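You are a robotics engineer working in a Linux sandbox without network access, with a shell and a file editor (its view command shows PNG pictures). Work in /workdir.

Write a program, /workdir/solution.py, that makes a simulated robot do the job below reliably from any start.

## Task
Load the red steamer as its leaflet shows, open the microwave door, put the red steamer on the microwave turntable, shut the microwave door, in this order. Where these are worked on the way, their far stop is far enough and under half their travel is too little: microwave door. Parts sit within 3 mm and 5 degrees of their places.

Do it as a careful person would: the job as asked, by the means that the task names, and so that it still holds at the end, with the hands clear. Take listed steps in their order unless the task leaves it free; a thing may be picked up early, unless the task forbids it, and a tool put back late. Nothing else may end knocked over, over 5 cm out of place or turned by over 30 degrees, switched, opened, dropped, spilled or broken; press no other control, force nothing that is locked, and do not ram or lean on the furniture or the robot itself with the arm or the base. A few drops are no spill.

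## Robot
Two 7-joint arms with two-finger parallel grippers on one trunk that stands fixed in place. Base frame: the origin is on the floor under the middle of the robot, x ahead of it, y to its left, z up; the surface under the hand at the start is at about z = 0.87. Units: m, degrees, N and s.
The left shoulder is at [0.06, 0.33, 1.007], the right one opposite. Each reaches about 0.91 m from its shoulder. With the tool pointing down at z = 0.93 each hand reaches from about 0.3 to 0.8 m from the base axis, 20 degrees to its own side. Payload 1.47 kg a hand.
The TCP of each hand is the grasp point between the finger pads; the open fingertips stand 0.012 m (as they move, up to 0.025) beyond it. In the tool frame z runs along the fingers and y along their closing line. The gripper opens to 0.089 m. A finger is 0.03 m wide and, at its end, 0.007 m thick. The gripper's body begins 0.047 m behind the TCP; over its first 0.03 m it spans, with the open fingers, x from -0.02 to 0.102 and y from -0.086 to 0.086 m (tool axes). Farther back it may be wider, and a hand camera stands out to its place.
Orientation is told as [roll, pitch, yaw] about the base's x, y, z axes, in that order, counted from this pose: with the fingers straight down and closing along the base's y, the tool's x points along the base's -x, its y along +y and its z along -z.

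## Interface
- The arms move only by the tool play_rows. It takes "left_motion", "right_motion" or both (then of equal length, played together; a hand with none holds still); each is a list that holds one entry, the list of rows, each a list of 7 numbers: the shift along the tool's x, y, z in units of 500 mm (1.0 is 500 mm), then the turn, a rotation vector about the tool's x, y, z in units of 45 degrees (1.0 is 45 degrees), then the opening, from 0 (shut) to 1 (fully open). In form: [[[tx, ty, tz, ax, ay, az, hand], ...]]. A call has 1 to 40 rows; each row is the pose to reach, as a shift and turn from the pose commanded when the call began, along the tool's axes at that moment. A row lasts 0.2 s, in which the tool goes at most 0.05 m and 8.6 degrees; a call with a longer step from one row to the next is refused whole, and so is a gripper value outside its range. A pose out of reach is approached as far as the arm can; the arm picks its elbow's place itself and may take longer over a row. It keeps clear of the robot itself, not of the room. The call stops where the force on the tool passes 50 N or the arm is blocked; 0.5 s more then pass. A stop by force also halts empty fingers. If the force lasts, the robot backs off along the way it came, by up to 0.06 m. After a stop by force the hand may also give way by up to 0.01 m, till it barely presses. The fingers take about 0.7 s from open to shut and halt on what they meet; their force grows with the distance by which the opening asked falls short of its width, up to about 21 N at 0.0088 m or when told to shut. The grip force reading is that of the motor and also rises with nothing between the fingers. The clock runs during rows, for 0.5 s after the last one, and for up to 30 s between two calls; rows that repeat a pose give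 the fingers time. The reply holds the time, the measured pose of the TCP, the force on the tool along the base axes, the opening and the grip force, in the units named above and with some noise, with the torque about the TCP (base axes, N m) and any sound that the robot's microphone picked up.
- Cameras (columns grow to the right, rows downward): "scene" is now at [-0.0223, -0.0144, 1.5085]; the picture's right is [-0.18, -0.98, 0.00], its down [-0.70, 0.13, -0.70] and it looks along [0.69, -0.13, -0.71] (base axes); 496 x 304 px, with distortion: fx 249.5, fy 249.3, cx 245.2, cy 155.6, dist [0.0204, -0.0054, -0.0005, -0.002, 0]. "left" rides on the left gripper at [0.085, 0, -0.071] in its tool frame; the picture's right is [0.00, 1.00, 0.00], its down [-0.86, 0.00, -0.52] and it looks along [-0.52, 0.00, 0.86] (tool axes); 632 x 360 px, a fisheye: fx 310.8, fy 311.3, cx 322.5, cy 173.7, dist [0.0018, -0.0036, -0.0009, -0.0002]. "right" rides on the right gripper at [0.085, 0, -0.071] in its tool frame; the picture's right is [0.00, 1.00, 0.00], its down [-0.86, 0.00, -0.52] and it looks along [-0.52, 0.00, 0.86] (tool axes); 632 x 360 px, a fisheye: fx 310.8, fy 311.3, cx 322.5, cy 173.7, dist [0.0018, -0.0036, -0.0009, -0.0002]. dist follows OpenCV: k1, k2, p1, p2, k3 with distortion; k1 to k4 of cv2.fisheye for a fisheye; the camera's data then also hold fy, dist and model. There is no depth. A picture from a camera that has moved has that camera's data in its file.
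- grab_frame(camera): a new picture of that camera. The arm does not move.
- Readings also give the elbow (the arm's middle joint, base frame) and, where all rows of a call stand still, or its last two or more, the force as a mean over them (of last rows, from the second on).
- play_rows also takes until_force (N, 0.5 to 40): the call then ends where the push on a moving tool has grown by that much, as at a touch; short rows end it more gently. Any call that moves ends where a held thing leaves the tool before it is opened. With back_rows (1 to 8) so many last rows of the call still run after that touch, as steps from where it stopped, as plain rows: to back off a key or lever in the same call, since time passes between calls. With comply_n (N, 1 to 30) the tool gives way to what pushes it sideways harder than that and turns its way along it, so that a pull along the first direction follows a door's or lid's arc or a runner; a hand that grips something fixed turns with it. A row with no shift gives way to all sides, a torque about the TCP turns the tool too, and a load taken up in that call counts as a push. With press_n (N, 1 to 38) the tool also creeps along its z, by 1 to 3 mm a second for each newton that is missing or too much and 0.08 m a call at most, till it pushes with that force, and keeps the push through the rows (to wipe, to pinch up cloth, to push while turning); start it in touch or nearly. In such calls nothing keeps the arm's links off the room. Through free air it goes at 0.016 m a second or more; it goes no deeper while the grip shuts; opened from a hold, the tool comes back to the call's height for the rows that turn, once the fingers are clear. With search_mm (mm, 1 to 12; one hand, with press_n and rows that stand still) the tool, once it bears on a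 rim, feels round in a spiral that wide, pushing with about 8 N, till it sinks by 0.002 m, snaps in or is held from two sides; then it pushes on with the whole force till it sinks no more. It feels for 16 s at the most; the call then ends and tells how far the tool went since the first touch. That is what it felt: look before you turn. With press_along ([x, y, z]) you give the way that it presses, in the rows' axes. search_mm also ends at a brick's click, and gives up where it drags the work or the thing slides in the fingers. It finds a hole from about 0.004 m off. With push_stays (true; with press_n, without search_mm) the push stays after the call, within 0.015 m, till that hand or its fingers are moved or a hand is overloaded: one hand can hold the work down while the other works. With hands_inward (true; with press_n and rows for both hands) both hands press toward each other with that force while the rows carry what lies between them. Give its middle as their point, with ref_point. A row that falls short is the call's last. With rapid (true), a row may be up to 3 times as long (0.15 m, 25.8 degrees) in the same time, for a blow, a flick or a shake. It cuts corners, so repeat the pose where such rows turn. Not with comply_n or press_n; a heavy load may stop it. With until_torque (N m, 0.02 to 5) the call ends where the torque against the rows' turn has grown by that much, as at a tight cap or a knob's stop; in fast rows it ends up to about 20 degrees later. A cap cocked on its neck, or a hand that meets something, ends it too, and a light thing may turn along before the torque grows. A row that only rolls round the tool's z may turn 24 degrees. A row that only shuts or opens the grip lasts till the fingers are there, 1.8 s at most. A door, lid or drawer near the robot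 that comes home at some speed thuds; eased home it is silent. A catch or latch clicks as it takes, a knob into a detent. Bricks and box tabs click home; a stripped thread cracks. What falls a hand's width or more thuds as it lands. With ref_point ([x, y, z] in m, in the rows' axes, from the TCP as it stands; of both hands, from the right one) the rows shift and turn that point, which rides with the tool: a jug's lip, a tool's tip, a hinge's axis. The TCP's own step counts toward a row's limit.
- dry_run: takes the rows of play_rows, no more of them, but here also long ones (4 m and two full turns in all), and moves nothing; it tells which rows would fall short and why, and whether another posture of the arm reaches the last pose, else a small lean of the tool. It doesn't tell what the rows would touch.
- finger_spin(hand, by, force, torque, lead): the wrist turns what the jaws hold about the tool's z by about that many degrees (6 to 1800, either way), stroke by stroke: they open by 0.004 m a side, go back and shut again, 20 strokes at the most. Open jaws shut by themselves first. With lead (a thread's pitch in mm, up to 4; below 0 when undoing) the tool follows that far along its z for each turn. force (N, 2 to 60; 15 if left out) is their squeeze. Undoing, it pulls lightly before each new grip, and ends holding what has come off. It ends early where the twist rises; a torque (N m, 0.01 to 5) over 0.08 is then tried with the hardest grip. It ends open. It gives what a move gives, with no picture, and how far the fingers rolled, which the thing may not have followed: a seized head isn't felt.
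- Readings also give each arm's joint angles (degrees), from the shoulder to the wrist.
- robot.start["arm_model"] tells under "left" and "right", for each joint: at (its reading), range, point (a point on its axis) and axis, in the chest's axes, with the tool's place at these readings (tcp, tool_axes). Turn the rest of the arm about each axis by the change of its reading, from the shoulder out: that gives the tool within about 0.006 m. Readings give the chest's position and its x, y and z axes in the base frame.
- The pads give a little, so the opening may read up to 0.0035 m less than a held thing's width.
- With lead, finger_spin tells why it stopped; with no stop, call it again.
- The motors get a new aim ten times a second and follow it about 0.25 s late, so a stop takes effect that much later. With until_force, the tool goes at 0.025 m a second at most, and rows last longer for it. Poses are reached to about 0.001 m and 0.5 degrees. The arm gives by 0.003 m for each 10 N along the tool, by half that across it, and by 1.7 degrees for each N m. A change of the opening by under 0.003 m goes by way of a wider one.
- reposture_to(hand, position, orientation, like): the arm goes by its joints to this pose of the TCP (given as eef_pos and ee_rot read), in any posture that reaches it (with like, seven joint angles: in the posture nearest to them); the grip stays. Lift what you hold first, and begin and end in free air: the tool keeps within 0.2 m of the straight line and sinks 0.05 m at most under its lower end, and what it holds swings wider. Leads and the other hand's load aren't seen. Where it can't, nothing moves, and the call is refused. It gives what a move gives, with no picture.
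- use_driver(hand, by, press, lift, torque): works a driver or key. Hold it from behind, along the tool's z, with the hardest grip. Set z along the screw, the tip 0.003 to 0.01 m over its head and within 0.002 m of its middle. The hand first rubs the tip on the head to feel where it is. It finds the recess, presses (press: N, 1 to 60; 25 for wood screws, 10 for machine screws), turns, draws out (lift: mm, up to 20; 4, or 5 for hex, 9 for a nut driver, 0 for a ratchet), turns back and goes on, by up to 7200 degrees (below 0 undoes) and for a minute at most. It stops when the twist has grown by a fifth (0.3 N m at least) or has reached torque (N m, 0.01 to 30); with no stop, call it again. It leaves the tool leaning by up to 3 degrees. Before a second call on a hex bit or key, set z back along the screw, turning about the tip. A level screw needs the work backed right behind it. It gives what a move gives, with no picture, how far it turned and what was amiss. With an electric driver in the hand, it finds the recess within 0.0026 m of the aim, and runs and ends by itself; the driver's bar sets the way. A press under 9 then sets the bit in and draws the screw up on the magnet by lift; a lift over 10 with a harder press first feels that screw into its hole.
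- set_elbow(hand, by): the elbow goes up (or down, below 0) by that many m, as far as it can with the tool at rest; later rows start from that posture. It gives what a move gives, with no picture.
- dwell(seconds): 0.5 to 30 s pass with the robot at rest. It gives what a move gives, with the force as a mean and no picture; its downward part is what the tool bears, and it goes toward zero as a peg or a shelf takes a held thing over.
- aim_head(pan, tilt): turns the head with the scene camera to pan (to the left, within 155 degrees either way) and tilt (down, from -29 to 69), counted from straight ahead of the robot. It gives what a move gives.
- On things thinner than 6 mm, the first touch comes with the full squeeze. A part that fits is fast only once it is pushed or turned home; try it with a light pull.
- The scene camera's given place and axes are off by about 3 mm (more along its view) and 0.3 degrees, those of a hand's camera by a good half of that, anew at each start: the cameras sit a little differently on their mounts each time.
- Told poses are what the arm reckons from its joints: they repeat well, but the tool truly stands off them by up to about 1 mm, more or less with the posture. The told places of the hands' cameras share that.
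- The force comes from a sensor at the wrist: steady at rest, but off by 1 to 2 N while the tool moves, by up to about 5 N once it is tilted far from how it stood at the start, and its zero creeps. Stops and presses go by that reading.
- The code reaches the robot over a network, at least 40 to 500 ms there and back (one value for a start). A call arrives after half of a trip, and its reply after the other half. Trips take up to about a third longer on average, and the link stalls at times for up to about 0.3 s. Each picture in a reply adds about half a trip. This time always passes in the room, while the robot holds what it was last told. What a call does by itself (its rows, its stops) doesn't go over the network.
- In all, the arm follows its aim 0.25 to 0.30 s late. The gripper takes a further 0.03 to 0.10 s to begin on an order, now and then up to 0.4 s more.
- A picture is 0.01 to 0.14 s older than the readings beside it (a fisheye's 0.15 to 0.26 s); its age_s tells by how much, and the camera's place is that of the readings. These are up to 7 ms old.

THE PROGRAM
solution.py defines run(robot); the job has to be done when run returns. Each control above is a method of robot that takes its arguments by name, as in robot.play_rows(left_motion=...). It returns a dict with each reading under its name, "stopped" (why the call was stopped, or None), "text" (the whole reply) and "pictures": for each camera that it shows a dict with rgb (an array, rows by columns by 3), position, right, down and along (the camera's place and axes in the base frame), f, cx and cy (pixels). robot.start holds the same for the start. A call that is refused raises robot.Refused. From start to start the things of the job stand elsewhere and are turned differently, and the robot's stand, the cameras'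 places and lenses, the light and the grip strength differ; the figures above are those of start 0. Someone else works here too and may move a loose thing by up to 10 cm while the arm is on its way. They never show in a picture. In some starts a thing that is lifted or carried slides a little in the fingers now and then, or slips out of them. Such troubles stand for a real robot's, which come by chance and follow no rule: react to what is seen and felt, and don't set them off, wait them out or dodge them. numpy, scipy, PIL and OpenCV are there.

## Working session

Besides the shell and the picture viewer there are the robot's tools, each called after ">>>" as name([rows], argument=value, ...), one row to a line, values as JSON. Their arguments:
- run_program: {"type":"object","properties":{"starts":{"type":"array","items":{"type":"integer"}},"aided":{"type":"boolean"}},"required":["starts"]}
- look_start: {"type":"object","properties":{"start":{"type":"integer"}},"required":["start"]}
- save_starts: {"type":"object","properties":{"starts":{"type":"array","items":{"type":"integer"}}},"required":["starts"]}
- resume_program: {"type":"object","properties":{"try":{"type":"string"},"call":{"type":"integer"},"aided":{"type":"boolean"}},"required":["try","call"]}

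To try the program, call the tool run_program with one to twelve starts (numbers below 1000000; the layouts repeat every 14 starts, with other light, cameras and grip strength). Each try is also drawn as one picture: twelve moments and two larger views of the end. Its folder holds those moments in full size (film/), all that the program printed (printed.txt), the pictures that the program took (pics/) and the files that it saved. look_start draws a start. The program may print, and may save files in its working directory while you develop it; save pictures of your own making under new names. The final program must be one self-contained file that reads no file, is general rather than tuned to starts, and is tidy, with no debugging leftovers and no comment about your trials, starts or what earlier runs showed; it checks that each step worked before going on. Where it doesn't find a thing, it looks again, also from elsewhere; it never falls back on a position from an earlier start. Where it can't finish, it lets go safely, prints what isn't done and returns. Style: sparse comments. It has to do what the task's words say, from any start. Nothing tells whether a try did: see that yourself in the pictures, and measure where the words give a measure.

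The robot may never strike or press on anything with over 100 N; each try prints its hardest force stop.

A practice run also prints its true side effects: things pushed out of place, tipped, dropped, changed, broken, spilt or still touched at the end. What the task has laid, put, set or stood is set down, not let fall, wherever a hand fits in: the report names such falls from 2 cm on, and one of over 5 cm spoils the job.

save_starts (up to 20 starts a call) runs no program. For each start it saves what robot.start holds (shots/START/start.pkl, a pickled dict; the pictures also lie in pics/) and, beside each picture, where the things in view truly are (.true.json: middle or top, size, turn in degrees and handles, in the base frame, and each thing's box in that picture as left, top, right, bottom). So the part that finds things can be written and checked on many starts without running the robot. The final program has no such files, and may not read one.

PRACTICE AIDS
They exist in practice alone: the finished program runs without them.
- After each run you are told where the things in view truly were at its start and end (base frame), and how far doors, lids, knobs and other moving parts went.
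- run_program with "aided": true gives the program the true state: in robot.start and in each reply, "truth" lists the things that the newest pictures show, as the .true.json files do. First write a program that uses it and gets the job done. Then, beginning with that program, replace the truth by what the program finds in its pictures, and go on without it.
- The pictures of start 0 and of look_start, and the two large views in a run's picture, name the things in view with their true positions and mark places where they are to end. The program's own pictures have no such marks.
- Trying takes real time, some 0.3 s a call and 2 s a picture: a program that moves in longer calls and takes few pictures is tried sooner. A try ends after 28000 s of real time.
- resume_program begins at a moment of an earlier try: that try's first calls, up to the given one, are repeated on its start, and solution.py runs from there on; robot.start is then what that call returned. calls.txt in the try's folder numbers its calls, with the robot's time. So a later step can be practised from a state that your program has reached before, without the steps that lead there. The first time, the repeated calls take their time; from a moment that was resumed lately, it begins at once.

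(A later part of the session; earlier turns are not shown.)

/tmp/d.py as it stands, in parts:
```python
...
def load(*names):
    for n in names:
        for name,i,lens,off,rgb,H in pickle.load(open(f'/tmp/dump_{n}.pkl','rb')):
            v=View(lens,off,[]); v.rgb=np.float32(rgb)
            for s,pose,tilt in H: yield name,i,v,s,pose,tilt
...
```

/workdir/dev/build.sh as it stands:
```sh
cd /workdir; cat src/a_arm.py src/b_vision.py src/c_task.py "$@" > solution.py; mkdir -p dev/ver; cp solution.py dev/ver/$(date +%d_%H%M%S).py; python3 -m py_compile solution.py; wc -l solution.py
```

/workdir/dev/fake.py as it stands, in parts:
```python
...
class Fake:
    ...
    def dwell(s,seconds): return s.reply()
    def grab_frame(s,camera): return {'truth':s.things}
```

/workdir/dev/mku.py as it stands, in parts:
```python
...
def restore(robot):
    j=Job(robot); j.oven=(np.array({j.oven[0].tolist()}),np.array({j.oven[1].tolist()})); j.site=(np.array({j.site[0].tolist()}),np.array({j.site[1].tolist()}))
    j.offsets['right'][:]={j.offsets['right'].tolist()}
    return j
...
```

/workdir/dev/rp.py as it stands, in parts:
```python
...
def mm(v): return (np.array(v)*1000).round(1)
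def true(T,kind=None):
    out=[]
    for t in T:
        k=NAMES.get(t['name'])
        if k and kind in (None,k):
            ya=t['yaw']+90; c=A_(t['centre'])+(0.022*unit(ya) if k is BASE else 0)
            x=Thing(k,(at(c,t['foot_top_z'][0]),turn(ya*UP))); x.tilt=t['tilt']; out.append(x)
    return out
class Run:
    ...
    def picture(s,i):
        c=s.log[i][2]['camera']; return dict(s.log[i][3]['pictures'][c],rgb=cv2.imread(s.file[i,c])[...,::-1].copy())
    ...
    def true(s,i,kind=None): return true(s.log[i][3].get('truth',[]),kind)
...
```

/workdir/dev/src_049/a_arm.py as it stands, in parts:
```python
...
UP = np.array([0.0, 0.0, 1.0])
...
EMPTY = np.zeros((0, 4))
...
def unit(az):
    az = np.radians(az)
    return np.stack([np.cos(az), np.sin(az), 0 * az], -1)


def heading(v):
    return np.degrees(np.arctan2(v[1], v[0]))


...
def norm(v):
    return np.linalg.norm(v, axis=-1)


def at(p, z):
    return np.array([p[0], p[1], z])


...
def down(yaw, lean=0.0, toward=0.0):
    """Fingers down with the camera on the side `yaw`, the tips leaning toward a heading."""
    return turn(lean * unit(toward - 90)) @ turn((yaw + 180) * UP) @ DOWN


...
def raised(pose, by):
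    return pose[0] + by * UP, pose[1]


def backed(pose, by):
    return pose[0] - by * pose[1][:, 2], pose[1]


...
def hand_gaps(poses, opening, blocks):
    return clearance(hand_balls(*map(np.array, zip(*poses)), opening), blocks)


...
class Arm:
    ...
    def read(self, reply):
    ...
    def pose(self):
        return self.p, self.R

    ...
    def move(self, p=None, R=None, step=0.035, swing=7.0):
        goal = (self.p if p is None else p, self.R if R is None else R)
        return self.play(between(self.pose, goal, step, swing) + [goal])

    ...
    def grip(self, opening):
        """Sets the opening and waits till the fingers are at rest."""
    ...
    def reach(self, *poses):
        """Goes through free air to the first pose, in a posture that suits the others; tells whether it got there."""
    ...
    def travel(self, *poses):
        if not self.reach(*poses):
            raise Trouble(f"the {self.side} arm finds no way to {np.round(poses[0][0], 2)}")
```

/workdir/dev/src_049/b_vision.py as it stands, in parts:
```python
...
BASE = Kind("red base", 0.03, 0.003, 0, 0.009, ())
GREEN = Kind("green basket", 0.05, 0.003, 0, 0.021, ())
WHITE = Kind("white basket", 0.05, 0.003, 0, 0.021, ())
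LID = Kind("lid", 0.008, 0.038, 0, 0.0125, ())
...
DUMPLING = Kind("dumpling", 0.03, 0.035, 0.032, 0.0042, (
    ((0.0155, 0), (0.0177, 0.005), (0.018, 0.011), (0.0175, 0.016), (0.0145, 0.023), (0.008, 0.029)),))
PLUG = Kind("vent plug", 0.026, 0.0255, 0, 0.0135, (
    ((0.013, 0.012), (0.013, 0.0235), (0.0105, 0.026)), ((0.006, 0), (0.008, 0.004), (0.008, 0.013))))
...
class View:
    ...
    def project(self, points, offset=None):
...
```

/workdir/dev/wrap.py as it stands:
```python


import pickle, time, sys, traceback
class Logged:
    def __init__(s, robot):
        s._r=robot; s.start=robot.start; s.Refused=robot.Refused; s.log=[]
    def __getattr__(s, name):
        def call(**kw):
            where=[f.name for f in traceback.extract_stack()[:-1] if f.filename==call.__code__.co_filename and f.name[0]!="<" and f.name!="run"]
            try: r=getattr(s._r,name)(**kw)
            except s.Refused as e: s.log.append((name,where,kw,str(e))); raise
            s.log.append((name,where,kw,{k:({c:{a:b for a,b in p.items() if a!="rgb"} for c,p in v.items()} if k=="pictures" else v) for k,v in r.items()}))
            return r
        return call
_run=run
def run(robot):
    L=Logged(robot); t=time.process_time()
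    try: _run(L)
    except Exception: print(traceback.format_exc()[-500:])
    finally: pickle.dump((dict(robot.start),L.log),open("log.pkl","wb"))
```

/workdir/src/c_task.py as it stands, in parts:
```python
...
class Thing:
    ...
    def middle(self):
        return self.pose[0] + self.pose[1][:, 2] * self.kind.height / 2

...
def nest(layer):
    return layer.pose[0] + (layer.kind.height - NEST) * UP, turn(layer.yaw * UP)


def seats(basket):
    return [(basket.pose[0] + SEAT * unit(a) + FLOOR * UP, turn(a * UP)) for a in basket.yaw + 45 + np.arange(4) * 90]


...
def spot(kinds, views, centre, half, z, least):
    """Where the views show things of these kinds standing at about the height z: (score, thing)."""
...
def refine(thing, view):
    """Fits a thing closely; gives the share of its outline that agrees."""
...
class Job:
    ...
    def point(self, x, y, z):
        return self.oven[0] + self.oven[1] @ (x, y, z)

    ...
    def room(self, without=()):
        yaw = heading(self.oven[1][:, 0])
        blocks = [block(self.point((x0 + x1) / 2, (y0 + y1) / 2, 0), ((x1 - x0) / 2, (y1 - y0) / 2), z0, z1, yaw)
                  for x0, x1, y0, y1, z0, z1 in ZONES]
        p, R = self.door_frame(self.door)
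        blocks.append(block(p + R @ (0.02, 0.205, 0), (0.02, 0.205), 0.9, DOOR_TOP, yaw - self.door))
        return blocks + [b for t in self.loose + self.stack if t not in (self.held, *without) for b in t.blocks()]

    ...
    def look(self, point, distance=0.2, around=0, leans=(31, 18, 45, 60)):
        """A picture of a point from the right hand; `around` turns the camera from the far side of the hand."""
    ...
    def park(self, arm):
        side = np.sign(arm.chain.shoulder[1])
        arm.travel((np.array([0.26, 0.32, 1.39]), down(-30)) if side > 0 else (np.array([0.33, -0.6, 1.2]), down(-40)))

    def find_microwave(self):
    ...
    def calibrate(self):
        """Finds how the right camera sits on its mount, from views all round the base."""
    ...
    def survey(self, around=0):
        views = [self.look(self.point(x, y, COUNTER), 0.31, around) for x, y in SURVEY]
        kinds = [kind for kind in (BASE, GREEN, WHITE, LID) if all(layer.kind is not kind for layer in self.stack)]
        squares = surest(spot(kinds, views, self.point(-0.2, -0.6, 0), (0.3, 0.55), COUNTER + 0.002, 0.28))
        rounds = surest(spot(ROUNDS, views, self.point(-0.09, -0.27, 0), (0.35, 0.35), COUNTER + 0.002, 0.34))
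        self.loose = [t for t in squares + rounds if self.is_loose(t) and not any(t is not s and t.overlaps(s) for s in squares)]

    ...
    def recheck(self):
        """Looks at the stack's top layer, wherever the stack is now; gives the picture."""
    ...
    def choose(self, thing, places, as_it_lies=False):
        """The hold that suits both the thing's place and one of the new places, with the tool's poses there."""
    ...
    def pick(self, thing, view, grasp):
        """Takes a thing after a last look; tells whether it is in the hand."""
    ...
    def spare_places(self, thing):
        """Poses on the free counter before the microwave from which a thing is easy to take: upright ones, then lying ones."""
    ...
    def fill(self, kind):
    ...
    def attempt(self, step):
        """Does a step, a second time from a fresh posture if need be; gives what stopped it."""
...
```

```bash
cd /workdir && export OMP_NUM_THREADS=1 && cat > /tmp/t.py <<'E'
exec(open('/workdir/dev/rp.py').read())
r=Run(sys.argv[1])
for i,(n,w,k,x) in enumerate(r.log[:int(sys.argv[2])]):
    if 'survey' in w or isinstance(x,str): continue
    if n=='grab_frame': print(i,'PIC','/'.join(w[-3:]),[(t.middle.round(3).tolist(),t.tilt) for t in r.true(i,DUMPLING) if not(t.middle[2]>.95 and t.middle[0]<.35)]); continue
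    h=k.get('hand','left' if 'left_motion' in k else 'right')
    print(i,x['time_s'],'/'.join(w[-4:-1]),x[h+'_eef_pos'],x[h+'_ee_rot'],x[h+'_width'],x[h+'_gripper_force'],(x['stopped'] or '').split(':')[-1][:28],*[l for l in x['text'].split('\n') if 'heard' in l])
E
python3 /tmp/t.py 051_start222 80
```

```text
0 617.4 recheck/look/reach [0.2607, -0.3154, 1.0837] [0.0, 31.0, -175.5] 0.0888 0.1 
1 PIC recheck/look/view [([-0.08, -0.44, 0.005], 147)]
19 648.5 examine/look/reach [0.4068, -0.4489, 1.0858] [0.3, 9.8, 100.2] 0.0888 0.0 
20 650.6 examine/look/reach [0.2399, -0.3065, 1.0276] [-0.2, 30.8, 76.4] 0.0888 0.0 
21 PIC examine/look/view [([-0.08, -0.44, 0.005], 147)]
39 684.6 examine/look/reach [0.2351, -0.3672, 1.0848] [0.1, 31.1, -80.8] 0.0888 0.0 
40 685.5 examine/look/reach [0.2354, -0.3674, 1.0275] [0.1, 31.2, -80.8] 0.0888 0.1 
41 PIC examine/look/view [([-0.08, -0.44, 0.005], 147)]
59 715.4 park/travel/reach [0.3297, -0.6001, 1.2005] [0.1, 0.2, 140.1] 0.0888 0.1 
60 716.2 park/travel/reach [0.26, 0.32, 1.3897] [0.0, 0.1, 149.9] 0.0888 0.0 
61 718.4 recheck/look/reach [0.2617, -0.3135, 1.0832] [0.2, 31.1, -175.6] 0.0888 0.1 
62 PIC recheck/look/view [([-0.08, -0.44, 0.005], 147)]
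63 720.7 examine/look/reach [0.2223, -0.3335, 1.0316] [0.0, 18.2, 179.0] 0.0888 0.1 
64 PIC examine/look/view [([-0.08, -0.44, 0.005], 147)]
```

```bash
cd /workdir && cp dev/exp.py dev/exp_222.py && cat > dev/exp.py <<'E'


def run(robot):
    j=Job(robot); A=j.right
    print(robot.start['text'][:900])
    for k in range(3):
        r=robot.grab_frame(camera='right')
        T=[t for t in r.get('truth',[]) if t['name']=='dumpling']
        print([(t['centre'],t['tilt']) for t in T],A.p,A.width,A.squeeze)
        A.read(robot.dwell(seconds=.5))
E
sh dev/build.sh dev/exp.py
```

```text
1533 solution.py
```

>>> resume_program(try="049_start222", call=372, aided=true)

```text
start 222: the program ran to its end; ended at 597 s after 6 calls; force stops 0; side effects: steamer dumpling0 is still touched; picture: runs/052_start222/film.png
truly, at the start (base frame, m): red steamer middle [0.314, -0.352, 0.885], turned -99.0 degrees; green steamer basket middle [0.302, -0.559, 0.899], turned -88.0 degrees; corn piece middle [0.707, -0.322, 0.886], turned -38.0 degrees; corn piece middle [0.615, -0.294, 0.89], turned -90.0 degrees; corn piece middle [0.615, -0.355, 0.89], turned -90.0 degrees; corn piece middle [0.615, -0.416, 0.89], turned -90.0 degrees; white steamer basket middle [0.308, -0.729, 0.899], turned -88.0 degrees; dumpling middle [0.555, -0.233, 0.889], turned -90.0 degrees; dumpling middle [0.722, -0.427, 0.885], turned 91.0 degrees; dumpling middle [0.555, -0.355, 0.889], turned -90.0 degrees; dumpling middle [0.555, -0.416, 0.889], turned -90.0 degrees; red steamer lid middle [0.315, -0.899, 0.888], turned -88.0 degrees; white vent plug middle [0.43, -0.336, 0.883], turned 72.0 degrees; microwave door middle [0.638, 0.154, 1.039], turned to 0.0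 degrees (shut 0.0, open 100.0); power level key middle [0.615, -0.08, 1.096], slid to -0.0 (shut 0.0, open 0.001); one key middle [0.615, -0.066, 1.076], slid to -0.0 (shut 0.0, open 0.001)
truly, at the end (base frame, m): red steamer middle [0.296, -0.291, 0.885], turned -180.0 degrees; green steamer basket middle [0.296, -0.312, 0.919], turned 1.0 degrees; white steamer basket middle [0.296, -0.312, 0.963], turned 1.0 degrees; dumpling middle [0.263, -0.279, 1.037], turned -149.0 degrees; dumpling middle [0.33, -0.345, 0.963], turned 61.0 degrees; dumpling middle [0.328, -0.28, 0.963], turned -44.0 degrees; dumpling middle [0.264, -0.345, 0.963], turned -84.0 degrees; red steamer lid middle [0.315, -0.899, 0.888], turned -88.0 degrees; white vent plug middle [0.503, -0.122, 0.883], turned 21.0 degrees; microwave door middle [0.638, 0.154, 1.039], turned to 0.0 degrees (shut 0.0, open 100.0); microwave turntable top [0.792, 0.157, 0.948], turned -90.0 degrees; lunch tray middle [0.56, -0.325, 0.876], turned -90.0 degrees; hot drink key middle [0.614, -0.117, 1.068], slid to -0.0 (shut 0.0, open 0.001); reheat key middle [0.614, -0.117, 1.094], slid to -0.0 (shut 0.0, open 0.001); power level key middle [0.615, -0.08, 1.096], slid to -0.0 (shut 0.0, open 0.001); defrost key middle [0.615, -0.08, 0.992], slid to -0.0 (shut 0.0, open 0.001)
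truly, parts that move: microwave door turns from 0 (shut) to 100 (open) degrees: 0 at the start, 0 to 0 on the way, 0 at the end; power level key slides from 0 (shut) to 1 (open) mm: -0 at the start, -0 to -0 on the way, -0 at the end; one key slides from 0 (shut) to 1 (open) mm: -0 at the start, -0 to -0 on the way, -0 at the end; hot drink key slides from 0 (shut) to 1 (open) mm: -0 at the start, -0 to -0 on the way, -0 at the end; defrost key slides from 0 (shut) to 1 (open) mm: -0 at the start, -0 to -0 on the way, -0 at the end; start key slides from 0 (shut) to 1 (open) mm: -0 at the start, -0 to -0 on the way, -0 at the end; stop key slides from 0 (shut) to 1 (open) mm: -0 at the start, -0 to -0 on the way, -0 at the end; reheat key slides from 0 (shut) to 1 (open) mm: -0 at the start, -0 to -0 on the way, -0 at the end
time_s: 593.3
left_eef_pos: [0.26, 0.3201, 1.3898]
left_ee_rot: [0.0, 0.1, 149.9]
left_force: [0.2, -0.3, 0.6]
left_ft_torque: [0.05, 0.05, -0.02]
left_width: 0.0888
left_gripper_force: 0.1
left_joint angles: [3.3, -8.3, -0.4, 40.0, 0.0, 148.2, -27.2]
left_elbow: [0.0702, 0.3298, 1.3052]
right_eef_pos: [0.2667, -0.2813, 1.0513]
right_ee_rot: [0.0, -0.4, 136.0]
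right_force: [0.2, -0.7, 0.2]
right_ft_torque: [0.08, 0.02, 0.01]
right_width: 0.0324
right_gripper_force: 1.0
right_joint angles: [5.3, -54.1, 4.5, 144.0, 3.9, 90.2, 51.9]
right_elbow: [-0.146, -0.3451, 1.2209]
right joints allow a turn about the tool's z of: [230.0, -350.0]
chest position: [0.0, 0.0001, 1.007]
chest axes: [[1.0, 0.0, 0.0], [0.0, 1.0, 0.0], [0.0, 0.0, 1.0]]
head pan, tilt: [-11.4, 45.8]
[([0.263, -0.279, 1.037], 0), ([0.33, -0.345, 0.963], 0), ([0.328, -0.28, 0.963], 0), ([0.264, -0.345, 0.963], 0)] [ 0.2667 -0.2813  1.0513] 0.0324 1.0
[([0.263, -0.279, 1.037], 0), ([0.33, -0.345, 0.963], 0), ([0.328, -0.28, 0.963], 0), ([0.264, -0.345, 0.963], 0)] [ 0.2669 -0.2815  1.0513] 0.0324 0.8
[([0.263, -0.279, 1.037], 0), ([0.33, -0.345, 0.963], 0), ([0.328, -0.28, 0.963], 0), ([0.264, -0.345, 0.963], 0)] [ 0.2669 -0.2815  1.0514] 0.0324 1.1
```

>>> resume_program(try="049_start217", call=393, aided=true)

```text
start 217: the program ran to its end; ended at 800 s after 6 calls; force stops 0; side effects: none; picture: runs/053_start217/film.png
truly, at the start (base frame, m): red steamer middle [0.355, -0.241, 0.885], turned -91.0 degrees; green steamer basket middle [0.363, -0.424, 0.899], turned -89.0 degrees; corn piece middle [0.732, -0.201, 0.886], turned 77.0 degrees; corn piece middle [0.681, -0.125, 0.89], turned -165.0 degrees; corn piece middle [0.792, -0.087, 0.886], turned -46.0 degrees; corn piece middle [0.742, -0.33, 0.886], turned -175.0 degrees; white steamer basket middle [0.367, -0.594, 0.899], turned -89.0 degrees; dumpling middle [0.56, -0.103, 0.889], turned 66.0 degrees; dumpling middle [0.751, -0.269, 0.885], turned 106.0 degrees; dumpling middle [0.571, -0.192, 0.889], turned 50.0 degrees; dumpling middle [0.605, -0.267, 0.889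], turned -90.0 degrees; red steamer lid middle [0.371, -0.764, 0.888], turned -89.0 degrees; white vent plug middle [0.5, -0.266, 0.883], turned 63.0 degrees; microwave door middle [0.688, 0.304, 1.039], turned to 0.0 degrees (shut 0.0, open 100.0); power level key middle [0.665, 0.07, 1.096], slid to -0.0 (shut 0.0, open 0.001); reheat key middle [0.664, 0.033, 1.094], slid to -0.0 (shut 0.0, open 0.001)
truly, at the end (base frame, m): red steamer middle [0.347, -0.142, 0.885], turned 180.0 degrees; green steamer basket middle [0.347, -0.164, 0.919], turned -90.0 degrees; corn piece middle [0.315, -0.197, 0.92], turned -135.0 degrees; corn piece middle [0.316, -0.132, 0.92], turned 74.0 degrees; corn piece middle [0.381, -0.132, 0.92], turned 155.0 degrees; white steamer basket middle [0.348, -0.164, 0.963], turned 0.0 degrees; dumpling middle [0.382, -0.132, 0.963], turned 80.0 degrees; dumpling middle [0.559, -0.217, 0.889], turned 137.0 degrees; dumpling middle [0.315, -0.197, 0.963], turned 78.0 degrees; dumpling middle [0.315, -0.132, 0.963], turned 179.0 degrees; red steamer lid middle [0.371, -0.764, 0.888], turned -89.0 degrees; white vent plug middle [0.5, -0.266, 0.883], turned 63.0 degrees; microwave door middle [0.688, 0.304, 1.039], turned to 0.0 degrees (shut 0.0, open 100.0); lunch tray middle [0.61, -0.175, 0.876], turned -90.0 degrees; mug middle [0.58, -0.39, 0.917], turned -125.0 degrees; oats key middle [0.664, 0.033, 0.977], slid to -0.0 (shut 0.0, open 0.001)
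truly, parts that move: microwave door turns from 0 (shut) to 100 (open) degrees: 0 at the start, 0 to 0 on the way, 0 at the end; power level key slides from 0 (shut) to 1 (open) mm: -0 at the start, -0 to -0 on the way, -0 at the end; reheat key slides from 0 (shut) to 1 (open) mm: -0 at the start, -0 to -0 on the way, -0 at the end; hot drink key slides from 0 (shut) to 1 (open) mm: -0 at the start, -0 to -0 on the way, -0 at the end; one key slides from 0 (shut) to 1 (open) mm: -0 at the start, -0 to -0 on the way, -0 at the end; four key slides from 0 (shut) to 1 (open) mm: -0 at the start, -0 to -0 on the way, -0 at the end; nine key slides from 0 (shut) to 1 (open) mm: -0 at the start, -0 to -0 on the way, -0 at the end; six key slides from 0 (shut) to 1 (open) mm: -0 at the start, -0 to -0 on the way, -0 at the end
time_s: 794.0
left_eef_pos: [0.2606, 0.3199, 1.3897]
left_ee_rot: [0.0, -0.1, 149.9]
left_force: [0.4, -0.8, -0.9]
left_ft_torque: [0.07, 0.06, 0.01]
left_width: 0.0887
left_gripper_force: 0.1
left_joint angles: [0.1, -7.9, 1.8, 39.5, 0.5, 148.4, -27.8]
left_elbow: [0.072, 0.328, 1.3042]
right_eef_pos: [0.4935, -0.1994, 0.9718]
right_ee_rot: [0.2, 11.9, -138.6]
right_force: [0.0, -0.6, 0.5]
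right_ft_torque: [0.08, 0.0, 0.03]
right_width: 0.032
right_gripper_force: 0.0
right_joint angles: [7.4, -10.8, 7.1, 130.8, 8.6, 49.4, -32.0]
right_elbow: [0.055, -0.324, 1.3051]
right joints allow a turn about the tool's z of: [210.0, -150.0]
chest position: [-0.0002, -0.0003, 1.0071]
chest axes: [[1.0, -0.0001, 0.0], [0.0001, 1.0, 0.0001], [0.0, -0.0001, 1.0]]
head pan, tilt: [-3.5, 45.0]
stopped in row 19 (right hand): the held thing left the tool; the commanded pose is now the measured one
[([0.382, -0.132, 0.963], 0), ([0.559, -0.217, 0.889], 0), ([0.315, -0.197, 0.963], 0), ([0.315, -0.132, 0.963], 0)] [ 0.4935 -0.1994  0.9718] 0.032 0.0
[([0.382, -0.132, 0.963], 0), ([0.559, -0.217, 0.889], 0), ([0.315, -0.197, 0.963], 0), ([0.315, -0.132, 0.963], 0)] [ 0.494  -0.1992  0.9721] 0.032 0.2
[([0.382, -0.132, 0.963], 0), ([0.559, -0.217, 0.889], 0), ([0.315, -0.197, 0.963], 0), ([0.315, -0.132, 0.963], 0)] [ 0.494  -0.1992  0.9721] 0.032 0.0
```

```bash
cd /workdir && export OMP_NUM_THREADS=1; cat > /tmp/t2.py <<'E'
import glob,pickle,numpy as np
for f in sorted(glob.glob('runs/*/log.pkl')):
    name=f.split('/')[1]
    if int(name[:3])<30: continue
    try: st,log=pickle.load(open(f,'rb'))
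    except Exception: continue
    for i,(n,w,kw,rep) in enumerate(log):
        if isinstance(rep,str) or 'right_width' not in rep: continue
        if 'left the tool' in (rep.get('stopped') or '') and .028<rep['right_width']<.036 and 'pick' not in w and 'fill' in w:
            L=[l[3] for l in log[i-1:i+4] if not isinstance(l[3],str) and 'right_width' in l[3]]
            print(name,i,w[-3:-1],rep['stopped'][11:18],[(round(l['right_width']*1000,1),l['right_gripper_force']) for l in L])
E
python3 /tmp/t2.py
```

```text
034_start136 393 ['put', 'move'] row 7 ( [(32.4, 1.4), (31.9, 0.1), (31.9, 0.1), (31.9, 0.1)]
034_start136 448 ['put', 'travel'] ght han [(32.4, 1.1), (31.9, 0.0), (31.9, 0.0), (31.9, 0.1)]
037_start13 45 ['lower', 'touch'] row 16  [(32.8, 1.9), (32.5, 1.6), (32.5, 1.8), (41.1, 0.0), (41.1, 0.1)]
044_start171 278 ['travel', 'reach'] ght han [(32.9, 1.7), (31.9, 0.0), (31.9, 0.0), (31.9, 0.0)]
044_start171 372 ['lower', 'touch'] row 16  [(32.5, 1.2), (32.5, 1.1), (32.5, 1.9), (41.5, 0.0), (41.5, 0.0)]
044_start175 412 ['lower', 'touch'] row 17  [(32.9, 1.5), (32.9, 1.4), (32.9, 1.5), (32.9, 1.9), (40.5, 0.1)]
044_start177 147 ['put', 'move'] row 7 ( [(39.6, 13.6), (34.5, 0.1), (34.5, 0.1), (46.5, 0.0), (46.5, 0.1)]
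```

```bash
cd /workdir && export OMP_NUM_THREADS=1 && cat > /tmp/body.py <<'E'
def run(robot):
    j=restore(robot); A=j.right; A.opening=.032
    b=Thing(BASE,j.site); g=Thing(GREEN,nest(b)); w=Thing(WHITE,nest(g))
    j.stack=[b,g,w]; j.loose=[Thing(LID,(np.array([.315,-.899,.884]),np.eye(3))),Thing(PLUG,(np.array([.503,-.122,.87]),np.eye(3)))]
    for x,y,z,az,lean in SPOTS:
        R=down(az,lean,az); pose=backed((np.array([x,y,z]),R),.014)
        A.travel(raised(pose,.05),pose); A.move(*pose,step=.01); A.grip(.05); A.move(*backed(pose,.06),step=.01)
        r=robot.grab_frame(camera='right'); print([(t['centre'],t['tilt']) for t in r['truth'] if t['name']=='dumpling' and (t['tilt'] or t['centre'][2]<.95)],len(robot.log))
        e=j.attempt(lambda: j.fill(DUMPLING)); print(e,len(robot.log))
        if e: return
        view=j.recheck(); t=j.stack[-1]; g,_=j.choose(t,j.spare_places(t)[0]); assert j.pick(t,view,g)
        A.move(*raised(A.pose,.09),step=.012); j.stack.remove(t); j.held=None; A.load=EMPTY
SPOTS=[(.388,-.34,.90,170,72),(.388,-.30,.90,140,75)]
E
python3 dev/mku.py 049_start222 /tmp/body.py && sh dev/build.sh dev/exp.py
```

```text
0.9616963064295485 [-0.0004 -0.0003 -0.0002  0.043   0.1356 -0.0103]
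0.6868085106382978
[ 0.2963 -0.3126  0.87  ]
1562 solution.py
```

>>> resume_program(try="049_start222", call=371, aided=true)

```text
start 222: the program ran to its end; ended at 1523 s after 544 calls; force stops 0; side effects: none; picture: runs/054_start222/film.png
truly, at the start (base frame, m): red steamer middle [0.314, -0.352, 0.885], turned -99.0 degrees; green steamer basket middle [0.302, -0.559, 0.899], turned -88.0 degrees; corn piece middle [0.707, -0.322, 0.886], turned -38.0 degrees; corn piece middle [0.615, -0.294, 0.89], turned -90.0 degrees; corn piece middle [0.615, -0.355, 0.89], turned -90.0 degrees; corn piece middle [0.615, -0.416, 0.89], turned -90.0 degrees; white steamer basket middle [0.308, -0.729, 0.899], turned -88.0 degrees; dumpling middle [0.555, -0.233, 0.889], turned -90.0 degrees; dumpling middle [0.722, -0.427, 0.885], turned 91.0 degrees; dumpling middle [0.555, -0.355, 0.889], turned -90.0 degrees; dumpling middle [0.555, -0.416, 0.889], turned -90.0 degrees; red steamer lid middle [0.315, -0.899, 0.888], turned -88.0 degrees; white vent plug middle [0.43, -0.336, 0.883], turned 72.0 degrees; microwave door middle [0.638, 0.154, 1.039], turned to 0.0 degrees (shut 0.0, open 100.0); power level key middle [0.615, -0.08, 1.096], slid to -0.0 (shut 0.0, open 0.001); one key middle [0.615, -0.066, 1.076], slid to -0.0 (shut 0.0, open 0.001)
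truly, at the end (base frame, m): red steamer middle [0.296, -0.291, 0.885], turned -180.0 degrees; green steamer basket middle [0.297, -0.312, 0.919], turned 1.0 degrees; white steamer basket middle [0.297, -0.312, 0.963], turned 1.0 degrees; dumpling middle [0.261, -0.279, 0.965], turned -92.0 degrees; dumpling middle [0.33, -0.345, 0.963], turned 61.0 degrees; dumpling middle [0.329, -0.28, 0.963], turned -44.0 degrees; dumpling middle [0.265, -0.345, 0.963], turned -84.0 degrees; red steamer lid middle [0.315, -0.899, 0.888], turned -88.0 degrees; white vent plug middle [0.503, -0.122, 0.883], turned 21.0 degrees; microwave door middle [0.638, 0.154, 1.039], turned to 0.0 degrees (shut 0.0, open 100.0); long steamer tray middle [0.308, -0.729, 0.876], turned -88.0 degrees; mug middle [0.53, -0.54, 0.917], turned -125.0 degrees; mug middle [0.545, -0.68, 0.917], turned 160.0 degrees
truly, parts that move: microwave door turns from 0 (shut) to 100 (open) degrees: 0 at the start, 0 to 0 on the way, 0 at the end; power level key slides from 0 (shut) to 1 (open) mm: -0 at the start, -0 to -0 on the way, -0 at the end; one key slides from 0 (shut) to 1 (open) mm: -0 at the start, -0 to -0 on the way, -0 at the end; hot drink key slides from 0 (shut) to 1 (open) mm: -0 at the start, -0 to -0 on the way, -0 at the end; defrost key slides from 0 (shut) to 1 (open) mm: -0 at the start, -0 to -0 on the way, -0 at the end; start key slides from 0 (shut) to 1 (open) mm: -0 at the start, -0 to -0 on the way, -0 at the end; stop key slides from 0 (shut) to 1 (open) mm: -0 at the start, -0 to -0 on the way, -0 at the end; reheat key slides from 0 (shut) to 1 (open) mm: -0 at the start, -0 to -0 on the way, -0 at the end
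[([0.41, -0.35, 0.885], 158)] 6
no dumpling is found 544
```

```bash
cd /workdir && export OMP_NUM_THREADS=1 && cat > dev/tp.py <<'E'
"""tp.py RUN a b: pictures and grips of a dumpling recovery"""
exec(open('/workdir/dev/rp.py').read())
r=Run(sys.argv[1]); last=None
for i,(n,w,k,x) in enumerate(r.log):
    if 'survey' in w or isinstance(x,str) or not int(sys.argv[2])<=i<int(sys.argv[3]): continue
    if n=='grab_frame':
        T=[(t.middle.round(3).tolist(),t.tilt) for t in r.true(i,DUMPLING) if t.tilt or not(abs(t.middle[2]-.963)<.002 and t.middle[0]<.4)]
        print(i,'PIC','/'.join(w[-3:-1]),T if T!=last else '='); last=T; continue
    if 'grip' in w and 'pick' in w and 'grip' not in r.log[i+1][1] and x['right_width']<.04: print(i,'   grip',x['right_eef_pos'],x['right_ee_rot'],x['right_width'],x['right_gripper_force'])
    if 'heard' in x['text']: print(i,'   ',w[-3:-1],*[l for l in x['text'].split('\n') if 'heard' in l])
E
python3 dev/tp.py 054_start222 0 600
```

```text
5 PIC  [([0.41, -0.35, 0.879], 158)]
8 PIC recheck/look =
29 PIC examine/look =
37 PIC transfer/pick =
42    grip [0.4144, -0.3457, 0.9048] [0.0, -17.9, -149.9] 0.0332 2.4
57 PIC recheck/look [([0.441, -0.289, 0.878], 97)]
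59 PIC examine/look =
63 PIC examine/look =
85 PIC examine/look =
93 PIC transfer/pick =
98    grip [0.4535, -0.2889, 0.9073] [-0.9, -17.4, 157.1] 0.0336 4.5
114 PIC recheck/look [([0.507, -0.007, 0.878], 97)]
116 PIC examine/look =
123 PIC transfer/pick =
128    grip [0.5088, -0.0001, 0.9058] [-0.1, -0.1, -119.6] 0.0332 1.7
131 PIC put/still_there [([0.26, -0.279, 1.023], 97)]
143 PIC recheck/look [([0.26, -0.281, 0.956], 97)]
147 PIC recheck/look =
153 PIC transfer/pick =
158    grip [0.2631, -0.283, 0.9798] [-0.4, 0.0, 134.7] 0.0332 2.3
174 PIC recheck/look [([0.509, -0.004, 0.878], 97)]
176 PIC examine/look =
183 PIC transfer/pick =
188    grip [0.5072, 0.006, 0.9042] [-0.3, -17.6, -79.4] 0.0328 1.2
201 PIC recheck/look [([0.505, -0.004, 0.878], 97)]
203 PIC examine/look =
210 PIC transfer/pick =
215    grip [0.5057, 0.0062, 0.9039] [0.0, -18.0, -89.1] 0.0328 1.1
229 PIC recheck/look [([0.511, -0.011, 0.878], 118)]
231 PIC examine/look =
239 PIC transfer/pick =
243    grip [0.513, -0.0047, 0.9041] [0.0, 0.0, -120.1] 0.0332 2.6
246 PIC put/still_there [([0.26, -0.279, 1.025], 119)]
259 PIC recheck/look [([0.259, -0.279, 0.956], 118)]
265 PIC transfer/pick =
270    grip [0.2677, -0.279, 0.9784] [-0.2, -0.1, 134.8] 0.0332 2.6
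284 PIC recheck/look [([0.508, -0.006, 0.878], 118)]
286 PIC examine/look =
293 PIC transfer/pick =
298    grip [0.5099, 0.0011, 0.9035] [0.0, 0.0, -120.5] 0.0332 2.9
302 PIC put/still_there [([0.5, 0.002, 0.876], 152)]
314 PIC recheck/look =
318 PIC examine/look =
341 PIC examine/look =
347 PIC transfer/pick =
352    grip [0.4985, 0.0019, 0.9035] [0.1, -18.1, 0.7] 0.0328 1.1
366 PIC recheck/look [([0.506, 0.003, 0.876], 152)]
368 PIC examine/look =
374 PIC transfer/pick =
379    grip [0.4966, -0.0133, 0.9011] [-0.1, -37.3, 60.3] 0.0332 1.8
394 PIC recheck/look [([0.51, -0.002, 0.878], 93)]
396 PIC examine/look =
402 PIC transfer/pick =
407    grip [0.5022, -0.0035, 0.9036] [0.3, -17.8, 24.5] 0.032 1.4
421 PIC recheck/look [([0.506, -0.002, 0.878], 93)]
423 PIC examine/look =
427 PIC examine/look =
450 PIC examine/look =
456 PIC transfer/pick =
461    grip [0.5083, 0.0046, 0.9046] [-0.1, -0.1, -119.9] 0.0332 2.6
464 PIC put/still_there [([0.262, -0.28, 1.025], 94)]
477 PIC recheck/look [([0.261, -0.279, 0.956], 93)]
481 PIC examine/look =
503 PIC examine/look =
523 PIC examine/look =
```

```bash
cd /workdir && export OMP_NUM_THREADS=1; cat dev/ld.py | head -30; cat > /tmp/t3.py <<'E'
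exec(open('/workdir/dev/rp.py').read())
r=Run('054_start222'); r.job.offsets['right'][:]=[-0.0004,-0.0003,-0.0002,0.043,0.1356,-0.0103]
ims=[]
for i in [29,59,63,85,116,143,176,203,231,286,318,341,368,396,423,450,477,123]:
    v=r.view(i); T=[t for t in r.log[i][3]['truth'] if t['name']=='dumpling' and t['tilt']>5][0]
    c=v.project(A_(T['centre'])); im=r.picture(i)['rgb']
    M=np.array([[2.6,0,130-c[0]*2.6],[0,2.6,130-c[1]*2.6]]); im=cv2.warpAffine(im,M,(260,260),flags=cv2.INTER_CUBIC)
    cv2.putText(im,f"{i} {T['tilt']} {T['yaw']}",(3,14),0,.5,(255,255,0),1); ims.append(im)
print(T)
cv2.imwrite('/tmp/m.png',np.vstack([np.hstack(ims[k:k+6]) for k in range(0,18,6)])[...,::-1])
E
python3 /tmp/t3.py
```

```text
import pickle,glob,json,cv2,numpy as np
def load(run):
    log=pickle.load(open(f'/workdir/runs/{run}/log.pkl','rb'))
    fs=sorted((f for f in glob.glob(f'/workdir/runs/{run}/pics/*.png') if '/000_' not in f),key=lambda f:int(f.split('/')[-1].split('_')[0]))
    assert len(fs)==len(log),(len(fs),len(log))
    for l,f in zip(log,fs): l['file']=f
    return log
def picture(f):
    d=json.load(open(f[:-4]+'.json')); d['rgb']=cv2.imread(f)[...,::-1].copy(); return d
def tile(ims,cols,name='a'):
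    h=max(i.shape[0] for i in ims)+2;w=max(i.shape[1] for i in ims)+2
    M=np.zeros((-(-len(ims)//cols)*h,cols*w,3),np.uint8)
    for k,i in enumerate(ims):
        if i.ndim==2: i=np.dstack([i]*3)
        M[k//cols*h:k//cols*h+i.shape[0],k%cols*w:k%cols*w+i.shape[1]]=np.clip(i,0,255)
    cv2.imwrite('/workdir/dev/v/'+name+'.png',M[...,::-1])
def label(im,t):
    im=np.ascontiguousarray(np.clip(im,0,255).astype(np.uint8)); cv2.putText(im,str(t),(3,12),0,0.42,(0,255,0),1); return im
{'name': 'dumpling', 'centre': [0.507, -0.007, 0.887], 'size': [0.036, 0.036, 0.03], 'yaw': -176.0, 'tilt': 97, 'foot_top_z': [0.863, 0.911]}
```

View /tmp/m.png

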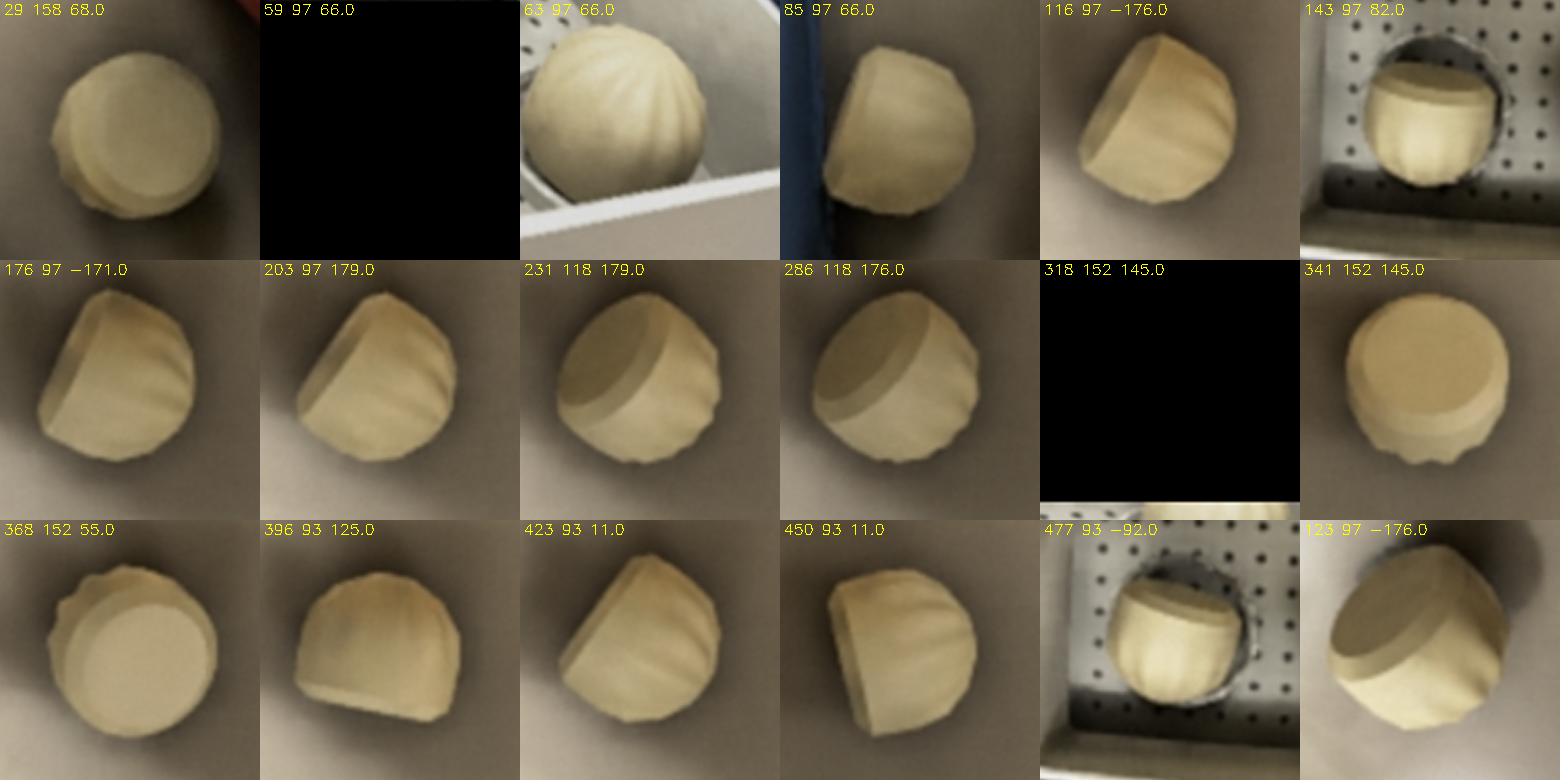

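```bash
cd /workdir && export OMP_NUM_THREADS=1 && cat > /tmp/t4.py <<'E'
exec(open('/workdir/dev/rp.py').read())
exec(open('/workdir/dev/exp.py').read().split('def run')[0])
r=Run('054_start222'); r.job=j=restore(r)
b=Thing(BASE,j.site); g=Thing(GREEN,nest(b)); w=Thing(WHITE,nest(g)); j.stack=[b,g,w]
ims=[]
for i in [29,85,116,143,176,203,231,286,341,368,396,423,450,477]:
    v=r.view(i); T=[t for t in r.log[i][3]['truth'] if t['name']=='dumpling' and t['tilt']>5][0]; c=A_(T['centre']); z=.872 if c[2]<.9 else .948
    H=[(s,t) for s,t in spot([DUMPLING],[v],c,.06,z,.25) if norm(t.middle-c)<.02]
    t0=time.time()
    for s,t in H:
        sh=refine(t,v); ax=t.pose[1][:,2]
        print(i,T['tilt'],'score',round(s,2),'share',round(sh,2),'tilt',round(np.degrees(np.arccos(ax[2]))),'az',round(heading(ax)),mm(t.middle-c),round(time.time()-t0,1),end=' ')
        if not t.upright:
            j.loose=[t,Thing(PLUG,(np.array([.503,-.122,.87]),np.eye(3)))]; st,ly=j.spare_places(t)
            print([j.choose(t,p) is not None for p in (seats(w),st,ly)],end='')
        print()
    if not H: print(i,'not spotted')
E
python3 /tmp/t4.py; cat dev/reg.py
```

```text
29 158 score 0.6 share 0.86 tilt 97 az -149 [-3.4  0.4  3. ] 0.3 [False, False, True]
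85 97 score 0.53 share 0.98 tilt 97 az 157 [1.1 1.7 1. ] 0.3 [False, False, True]
116 97 score 0.54 share 0.73 tilt 0 az 0 [-0.3  3.1  0. ] 0.0 
143 97 score 0.5 share 0.94 tilt 97 az 174 [ 0.5  1.1 -1. ] 0.3 [False, False, False]
176 97 score 0.55 share 0.98 tilt 97 az -79 [0.6 1.9 1. ] 0.3 [False, False, True]
203 97 score 0.53 share 1.0 tilt 97 az -89 [0.2 1.3 1. ] 0.6 [False, False, True]
231 118 score 0.6 share 0.8 tilt 0 az 0 [0.2 2.8 1. ] 0.0 
286 118 score 0.59 share 0.78 tilt 0 az 0 [0.1 3.4 1. ] 0.0 
341 152 score 0.56 share 0.88 tilt 97 az 1 [6.4 0.1 3. ] 0.6 [False, False, True]
368 152 score 0.51 share 0.84 tilt 97 az -92 [ 0. -4.  3.] 0.4 [False, False, True]
396 93 score 0.54 share 1.0 tilt 97 az 25 [0.5 2.7 1. ] 0.3 [False, False, True]
423 93 score 0.55 share 0.71 tilt 0 az 0 [0.4 2.8 0. ] 0.0 
450 93 score 0.56 share 0.71 tilt 0 az 0 [0.7 2.8 0. ] 0.0 
477 93 score 0.5 share 0.78 tilt 97 az 173 [ 0.7  0.3 -1. ] 0.3 [False, False, False]
"""locate() on all logged examine/recheck pictures and surveys against the truth"""
exec(open('/workdir/dev/rp.py').read())
def check(r,i,found,T,centre,rad,tag,tol=.0045):
    for t in found:
        x=[u for u in T if u.kind is t.kind and norm((u.middle-t.middle)[:2])<(tol if u.tilt<30 else .012)]
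        if not x or (x[0].tilt<30)!=t.upright: print(r.name,i,tag,'FALSE' if not x else 'POSE',t.kind.name,t.upright,t.middle.round(3),[u.kind.name for u in T if norm((u.middle-t.middle)[:2])<.02])
    for u in T:
        if norm((u.middle-centre)[:2])<rad and not any(t.kind is u.kind and norm((u.middle-t.middle)[:2])<.012 for t in found): print(r.name,i,tag,'MISS',u.kind.name,u.tilt,u.middle.round(3))
n=0; t0=time.time()
for r in runs(*sys.argv[1:]):
    if r.name.endswith('start107'): continue
    j=prep(r); r.calibrate()
    I=r.find('prepare/survey'); V=[r.view(i) for i in I]
    sq=surest(spot([BASE,GREEN,WHITE,LID],V,j.point(-.2,-.6,0),(.3,.55),COUNTER+.002,.28))
    T={tuple(t.middle.round(2)):t for i in I for t in r.true(i) if t.kind.solids}
    check(r,I[0],[t for t in surest(spot(ROUNDS,V,j.point(-.09,-.27,0),(.35,.35),COUNTER+.002,.34)) if j.is_loose(t) and not any(map(t.overlaps,sq))],list(T.values()),j.site[0],9,'survey',.008)
    for i in r.pics:
        w=r.where(i)
        if 'examine' in w and ('fill' in w or 'add_plug' in w or 'clear_site' in w):
            v=r.view(i); c=v.mount[0]+v.mount[1][:,2]*(v.mount[0][2]-.9)/-v.mount[1][2,2]; j.stack=[Thing(BASE,j.site)]
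            check(r,i,[t for t in locate(ROUNDS,v,c,.14,COUNTER+.002) if j.is_loose(t)],[t for t in r.true(i) if t.kind.solids and t.pose[0][2]<.89],c,.03,'examine'); n+=1
        elif 'fill/recheck' in w:
            B=[t for t in r.true(i) if t.kind in (GREEN,WHITE) and t.pose[0][2]>.885]; b=max(B,key=lambda t:t.pose[0][2]); k=CORN if b.kind is GREEN else DUMPLING; v=r.view(i); free=seats(b)
            ins=locate([k],v,b.pose[0],.085,free[0][0][2],[Thing(k,s) for s in free])
            ins=[t for t in ins if np.abs((t.middle-b.middle)@b.pose[1]).max()<.055 and (k is CORN or not perforated(v,t.middle))]
            check(r,i,ins,[t for t in r.true(i,k) if t.pose[0][2]>.89],b.middle,.07,'basket'); n+=1
print(n,time.time()-t0)
```

```bash
cd /workdir && export OMP_NUM_THREADS=1 && cp dev/exp.py dev/exp_222.py && cat > dev/exp.py <<'E'


def run(robot):
    j=Job(robot); A=j.right; j.find_microwave(); j.park(j.left)
    rng=np.random.default_rng(int(abs(A.p[0])*1e4))
    def truth(): return robot.log[-1][3]['truth']
    def mid(name,p): return np.array(min((t for t in truth() if t['name']==name),key=lambda t:norm((np.array(t['centre'])-p)[:2]))['centre'])
    j.survey(); j.calibrate()
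    W=[t for t in j.loose if t.kind is WHITE][0]
    D=[t for t in j.loose if t.kind is DUMPLING]
    for n,t in enumerate(D[:3]):
        j.look(t.middle,.2); c=mid('dumpling',t.middle); home=c.copy()
        for k in range(4):
            t.pose=(c-.015*UP,np.eye(3))
            try:
                ch=j.choose(t,j.spare_places(t)[0])
                if not ch: break
                g=ch[0]; A.grip(.05); A.travel(backed(g,.06),g); A.move(*g,step=.012); A.grip(.029); A.move(*raised(g,.08),step=.02)
                p=[j.point(-.13,0,.9),at(home,.925),W.middle+(0,0,.085)][n]+rng.uniform(-.012,.012,3)*(1,1,0)+rng.uniform(0,.02)*UP
                for _ in range(30):
                    az=heading(p-A.chain.shoulder)+rng.uniform(-90,90); pose=backed((p,down(az,rng.uniform(58,75),az)),.014)
                    if hand_gaps([pose],.05,j.room([t]))[0]>.003 and A.reach(raised(pose,.04),pose): break
                else: pose=raised(g,.04)
                A.move(*pose,step=.015); A.grip(.05); A.move(*backed(pose,.06),step=.02)
                j.look(at(p,.87),.31,rng.uniform(-60,60))
                others=[u.middle for u in D if u is not t]
                c=min((np.array(u['centre']) for u in truth() if u['name']=='dumpling' and all(norm(np.array(u['centre'])-o)>.02 for o in others)),key=lambda c:norm(c-p))
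                if c[2]<.8: break
                t.pose=(c-.015*UP,np.eye(3))
                j.look(c+.015*UP,.17,rng.uniform(-60,60))
                j.look(c+.015*UP+.046*unit(rng.uniform(0,360)),.21,rng.uniform(-60,60))
                j.look(c+.015*UP+.09*unit(rng.uniform(0,360)),.17,rng.uniform(-60,60))
            except (Trouble,ValueError) as e: print(n,k,e); break
E
cat dev/wrap.py >> dev/exp.py; cp dev/exp.py dev/e20.py; sh dev/build.sh dev/exp.py
```

```text
1576 solution.py
```

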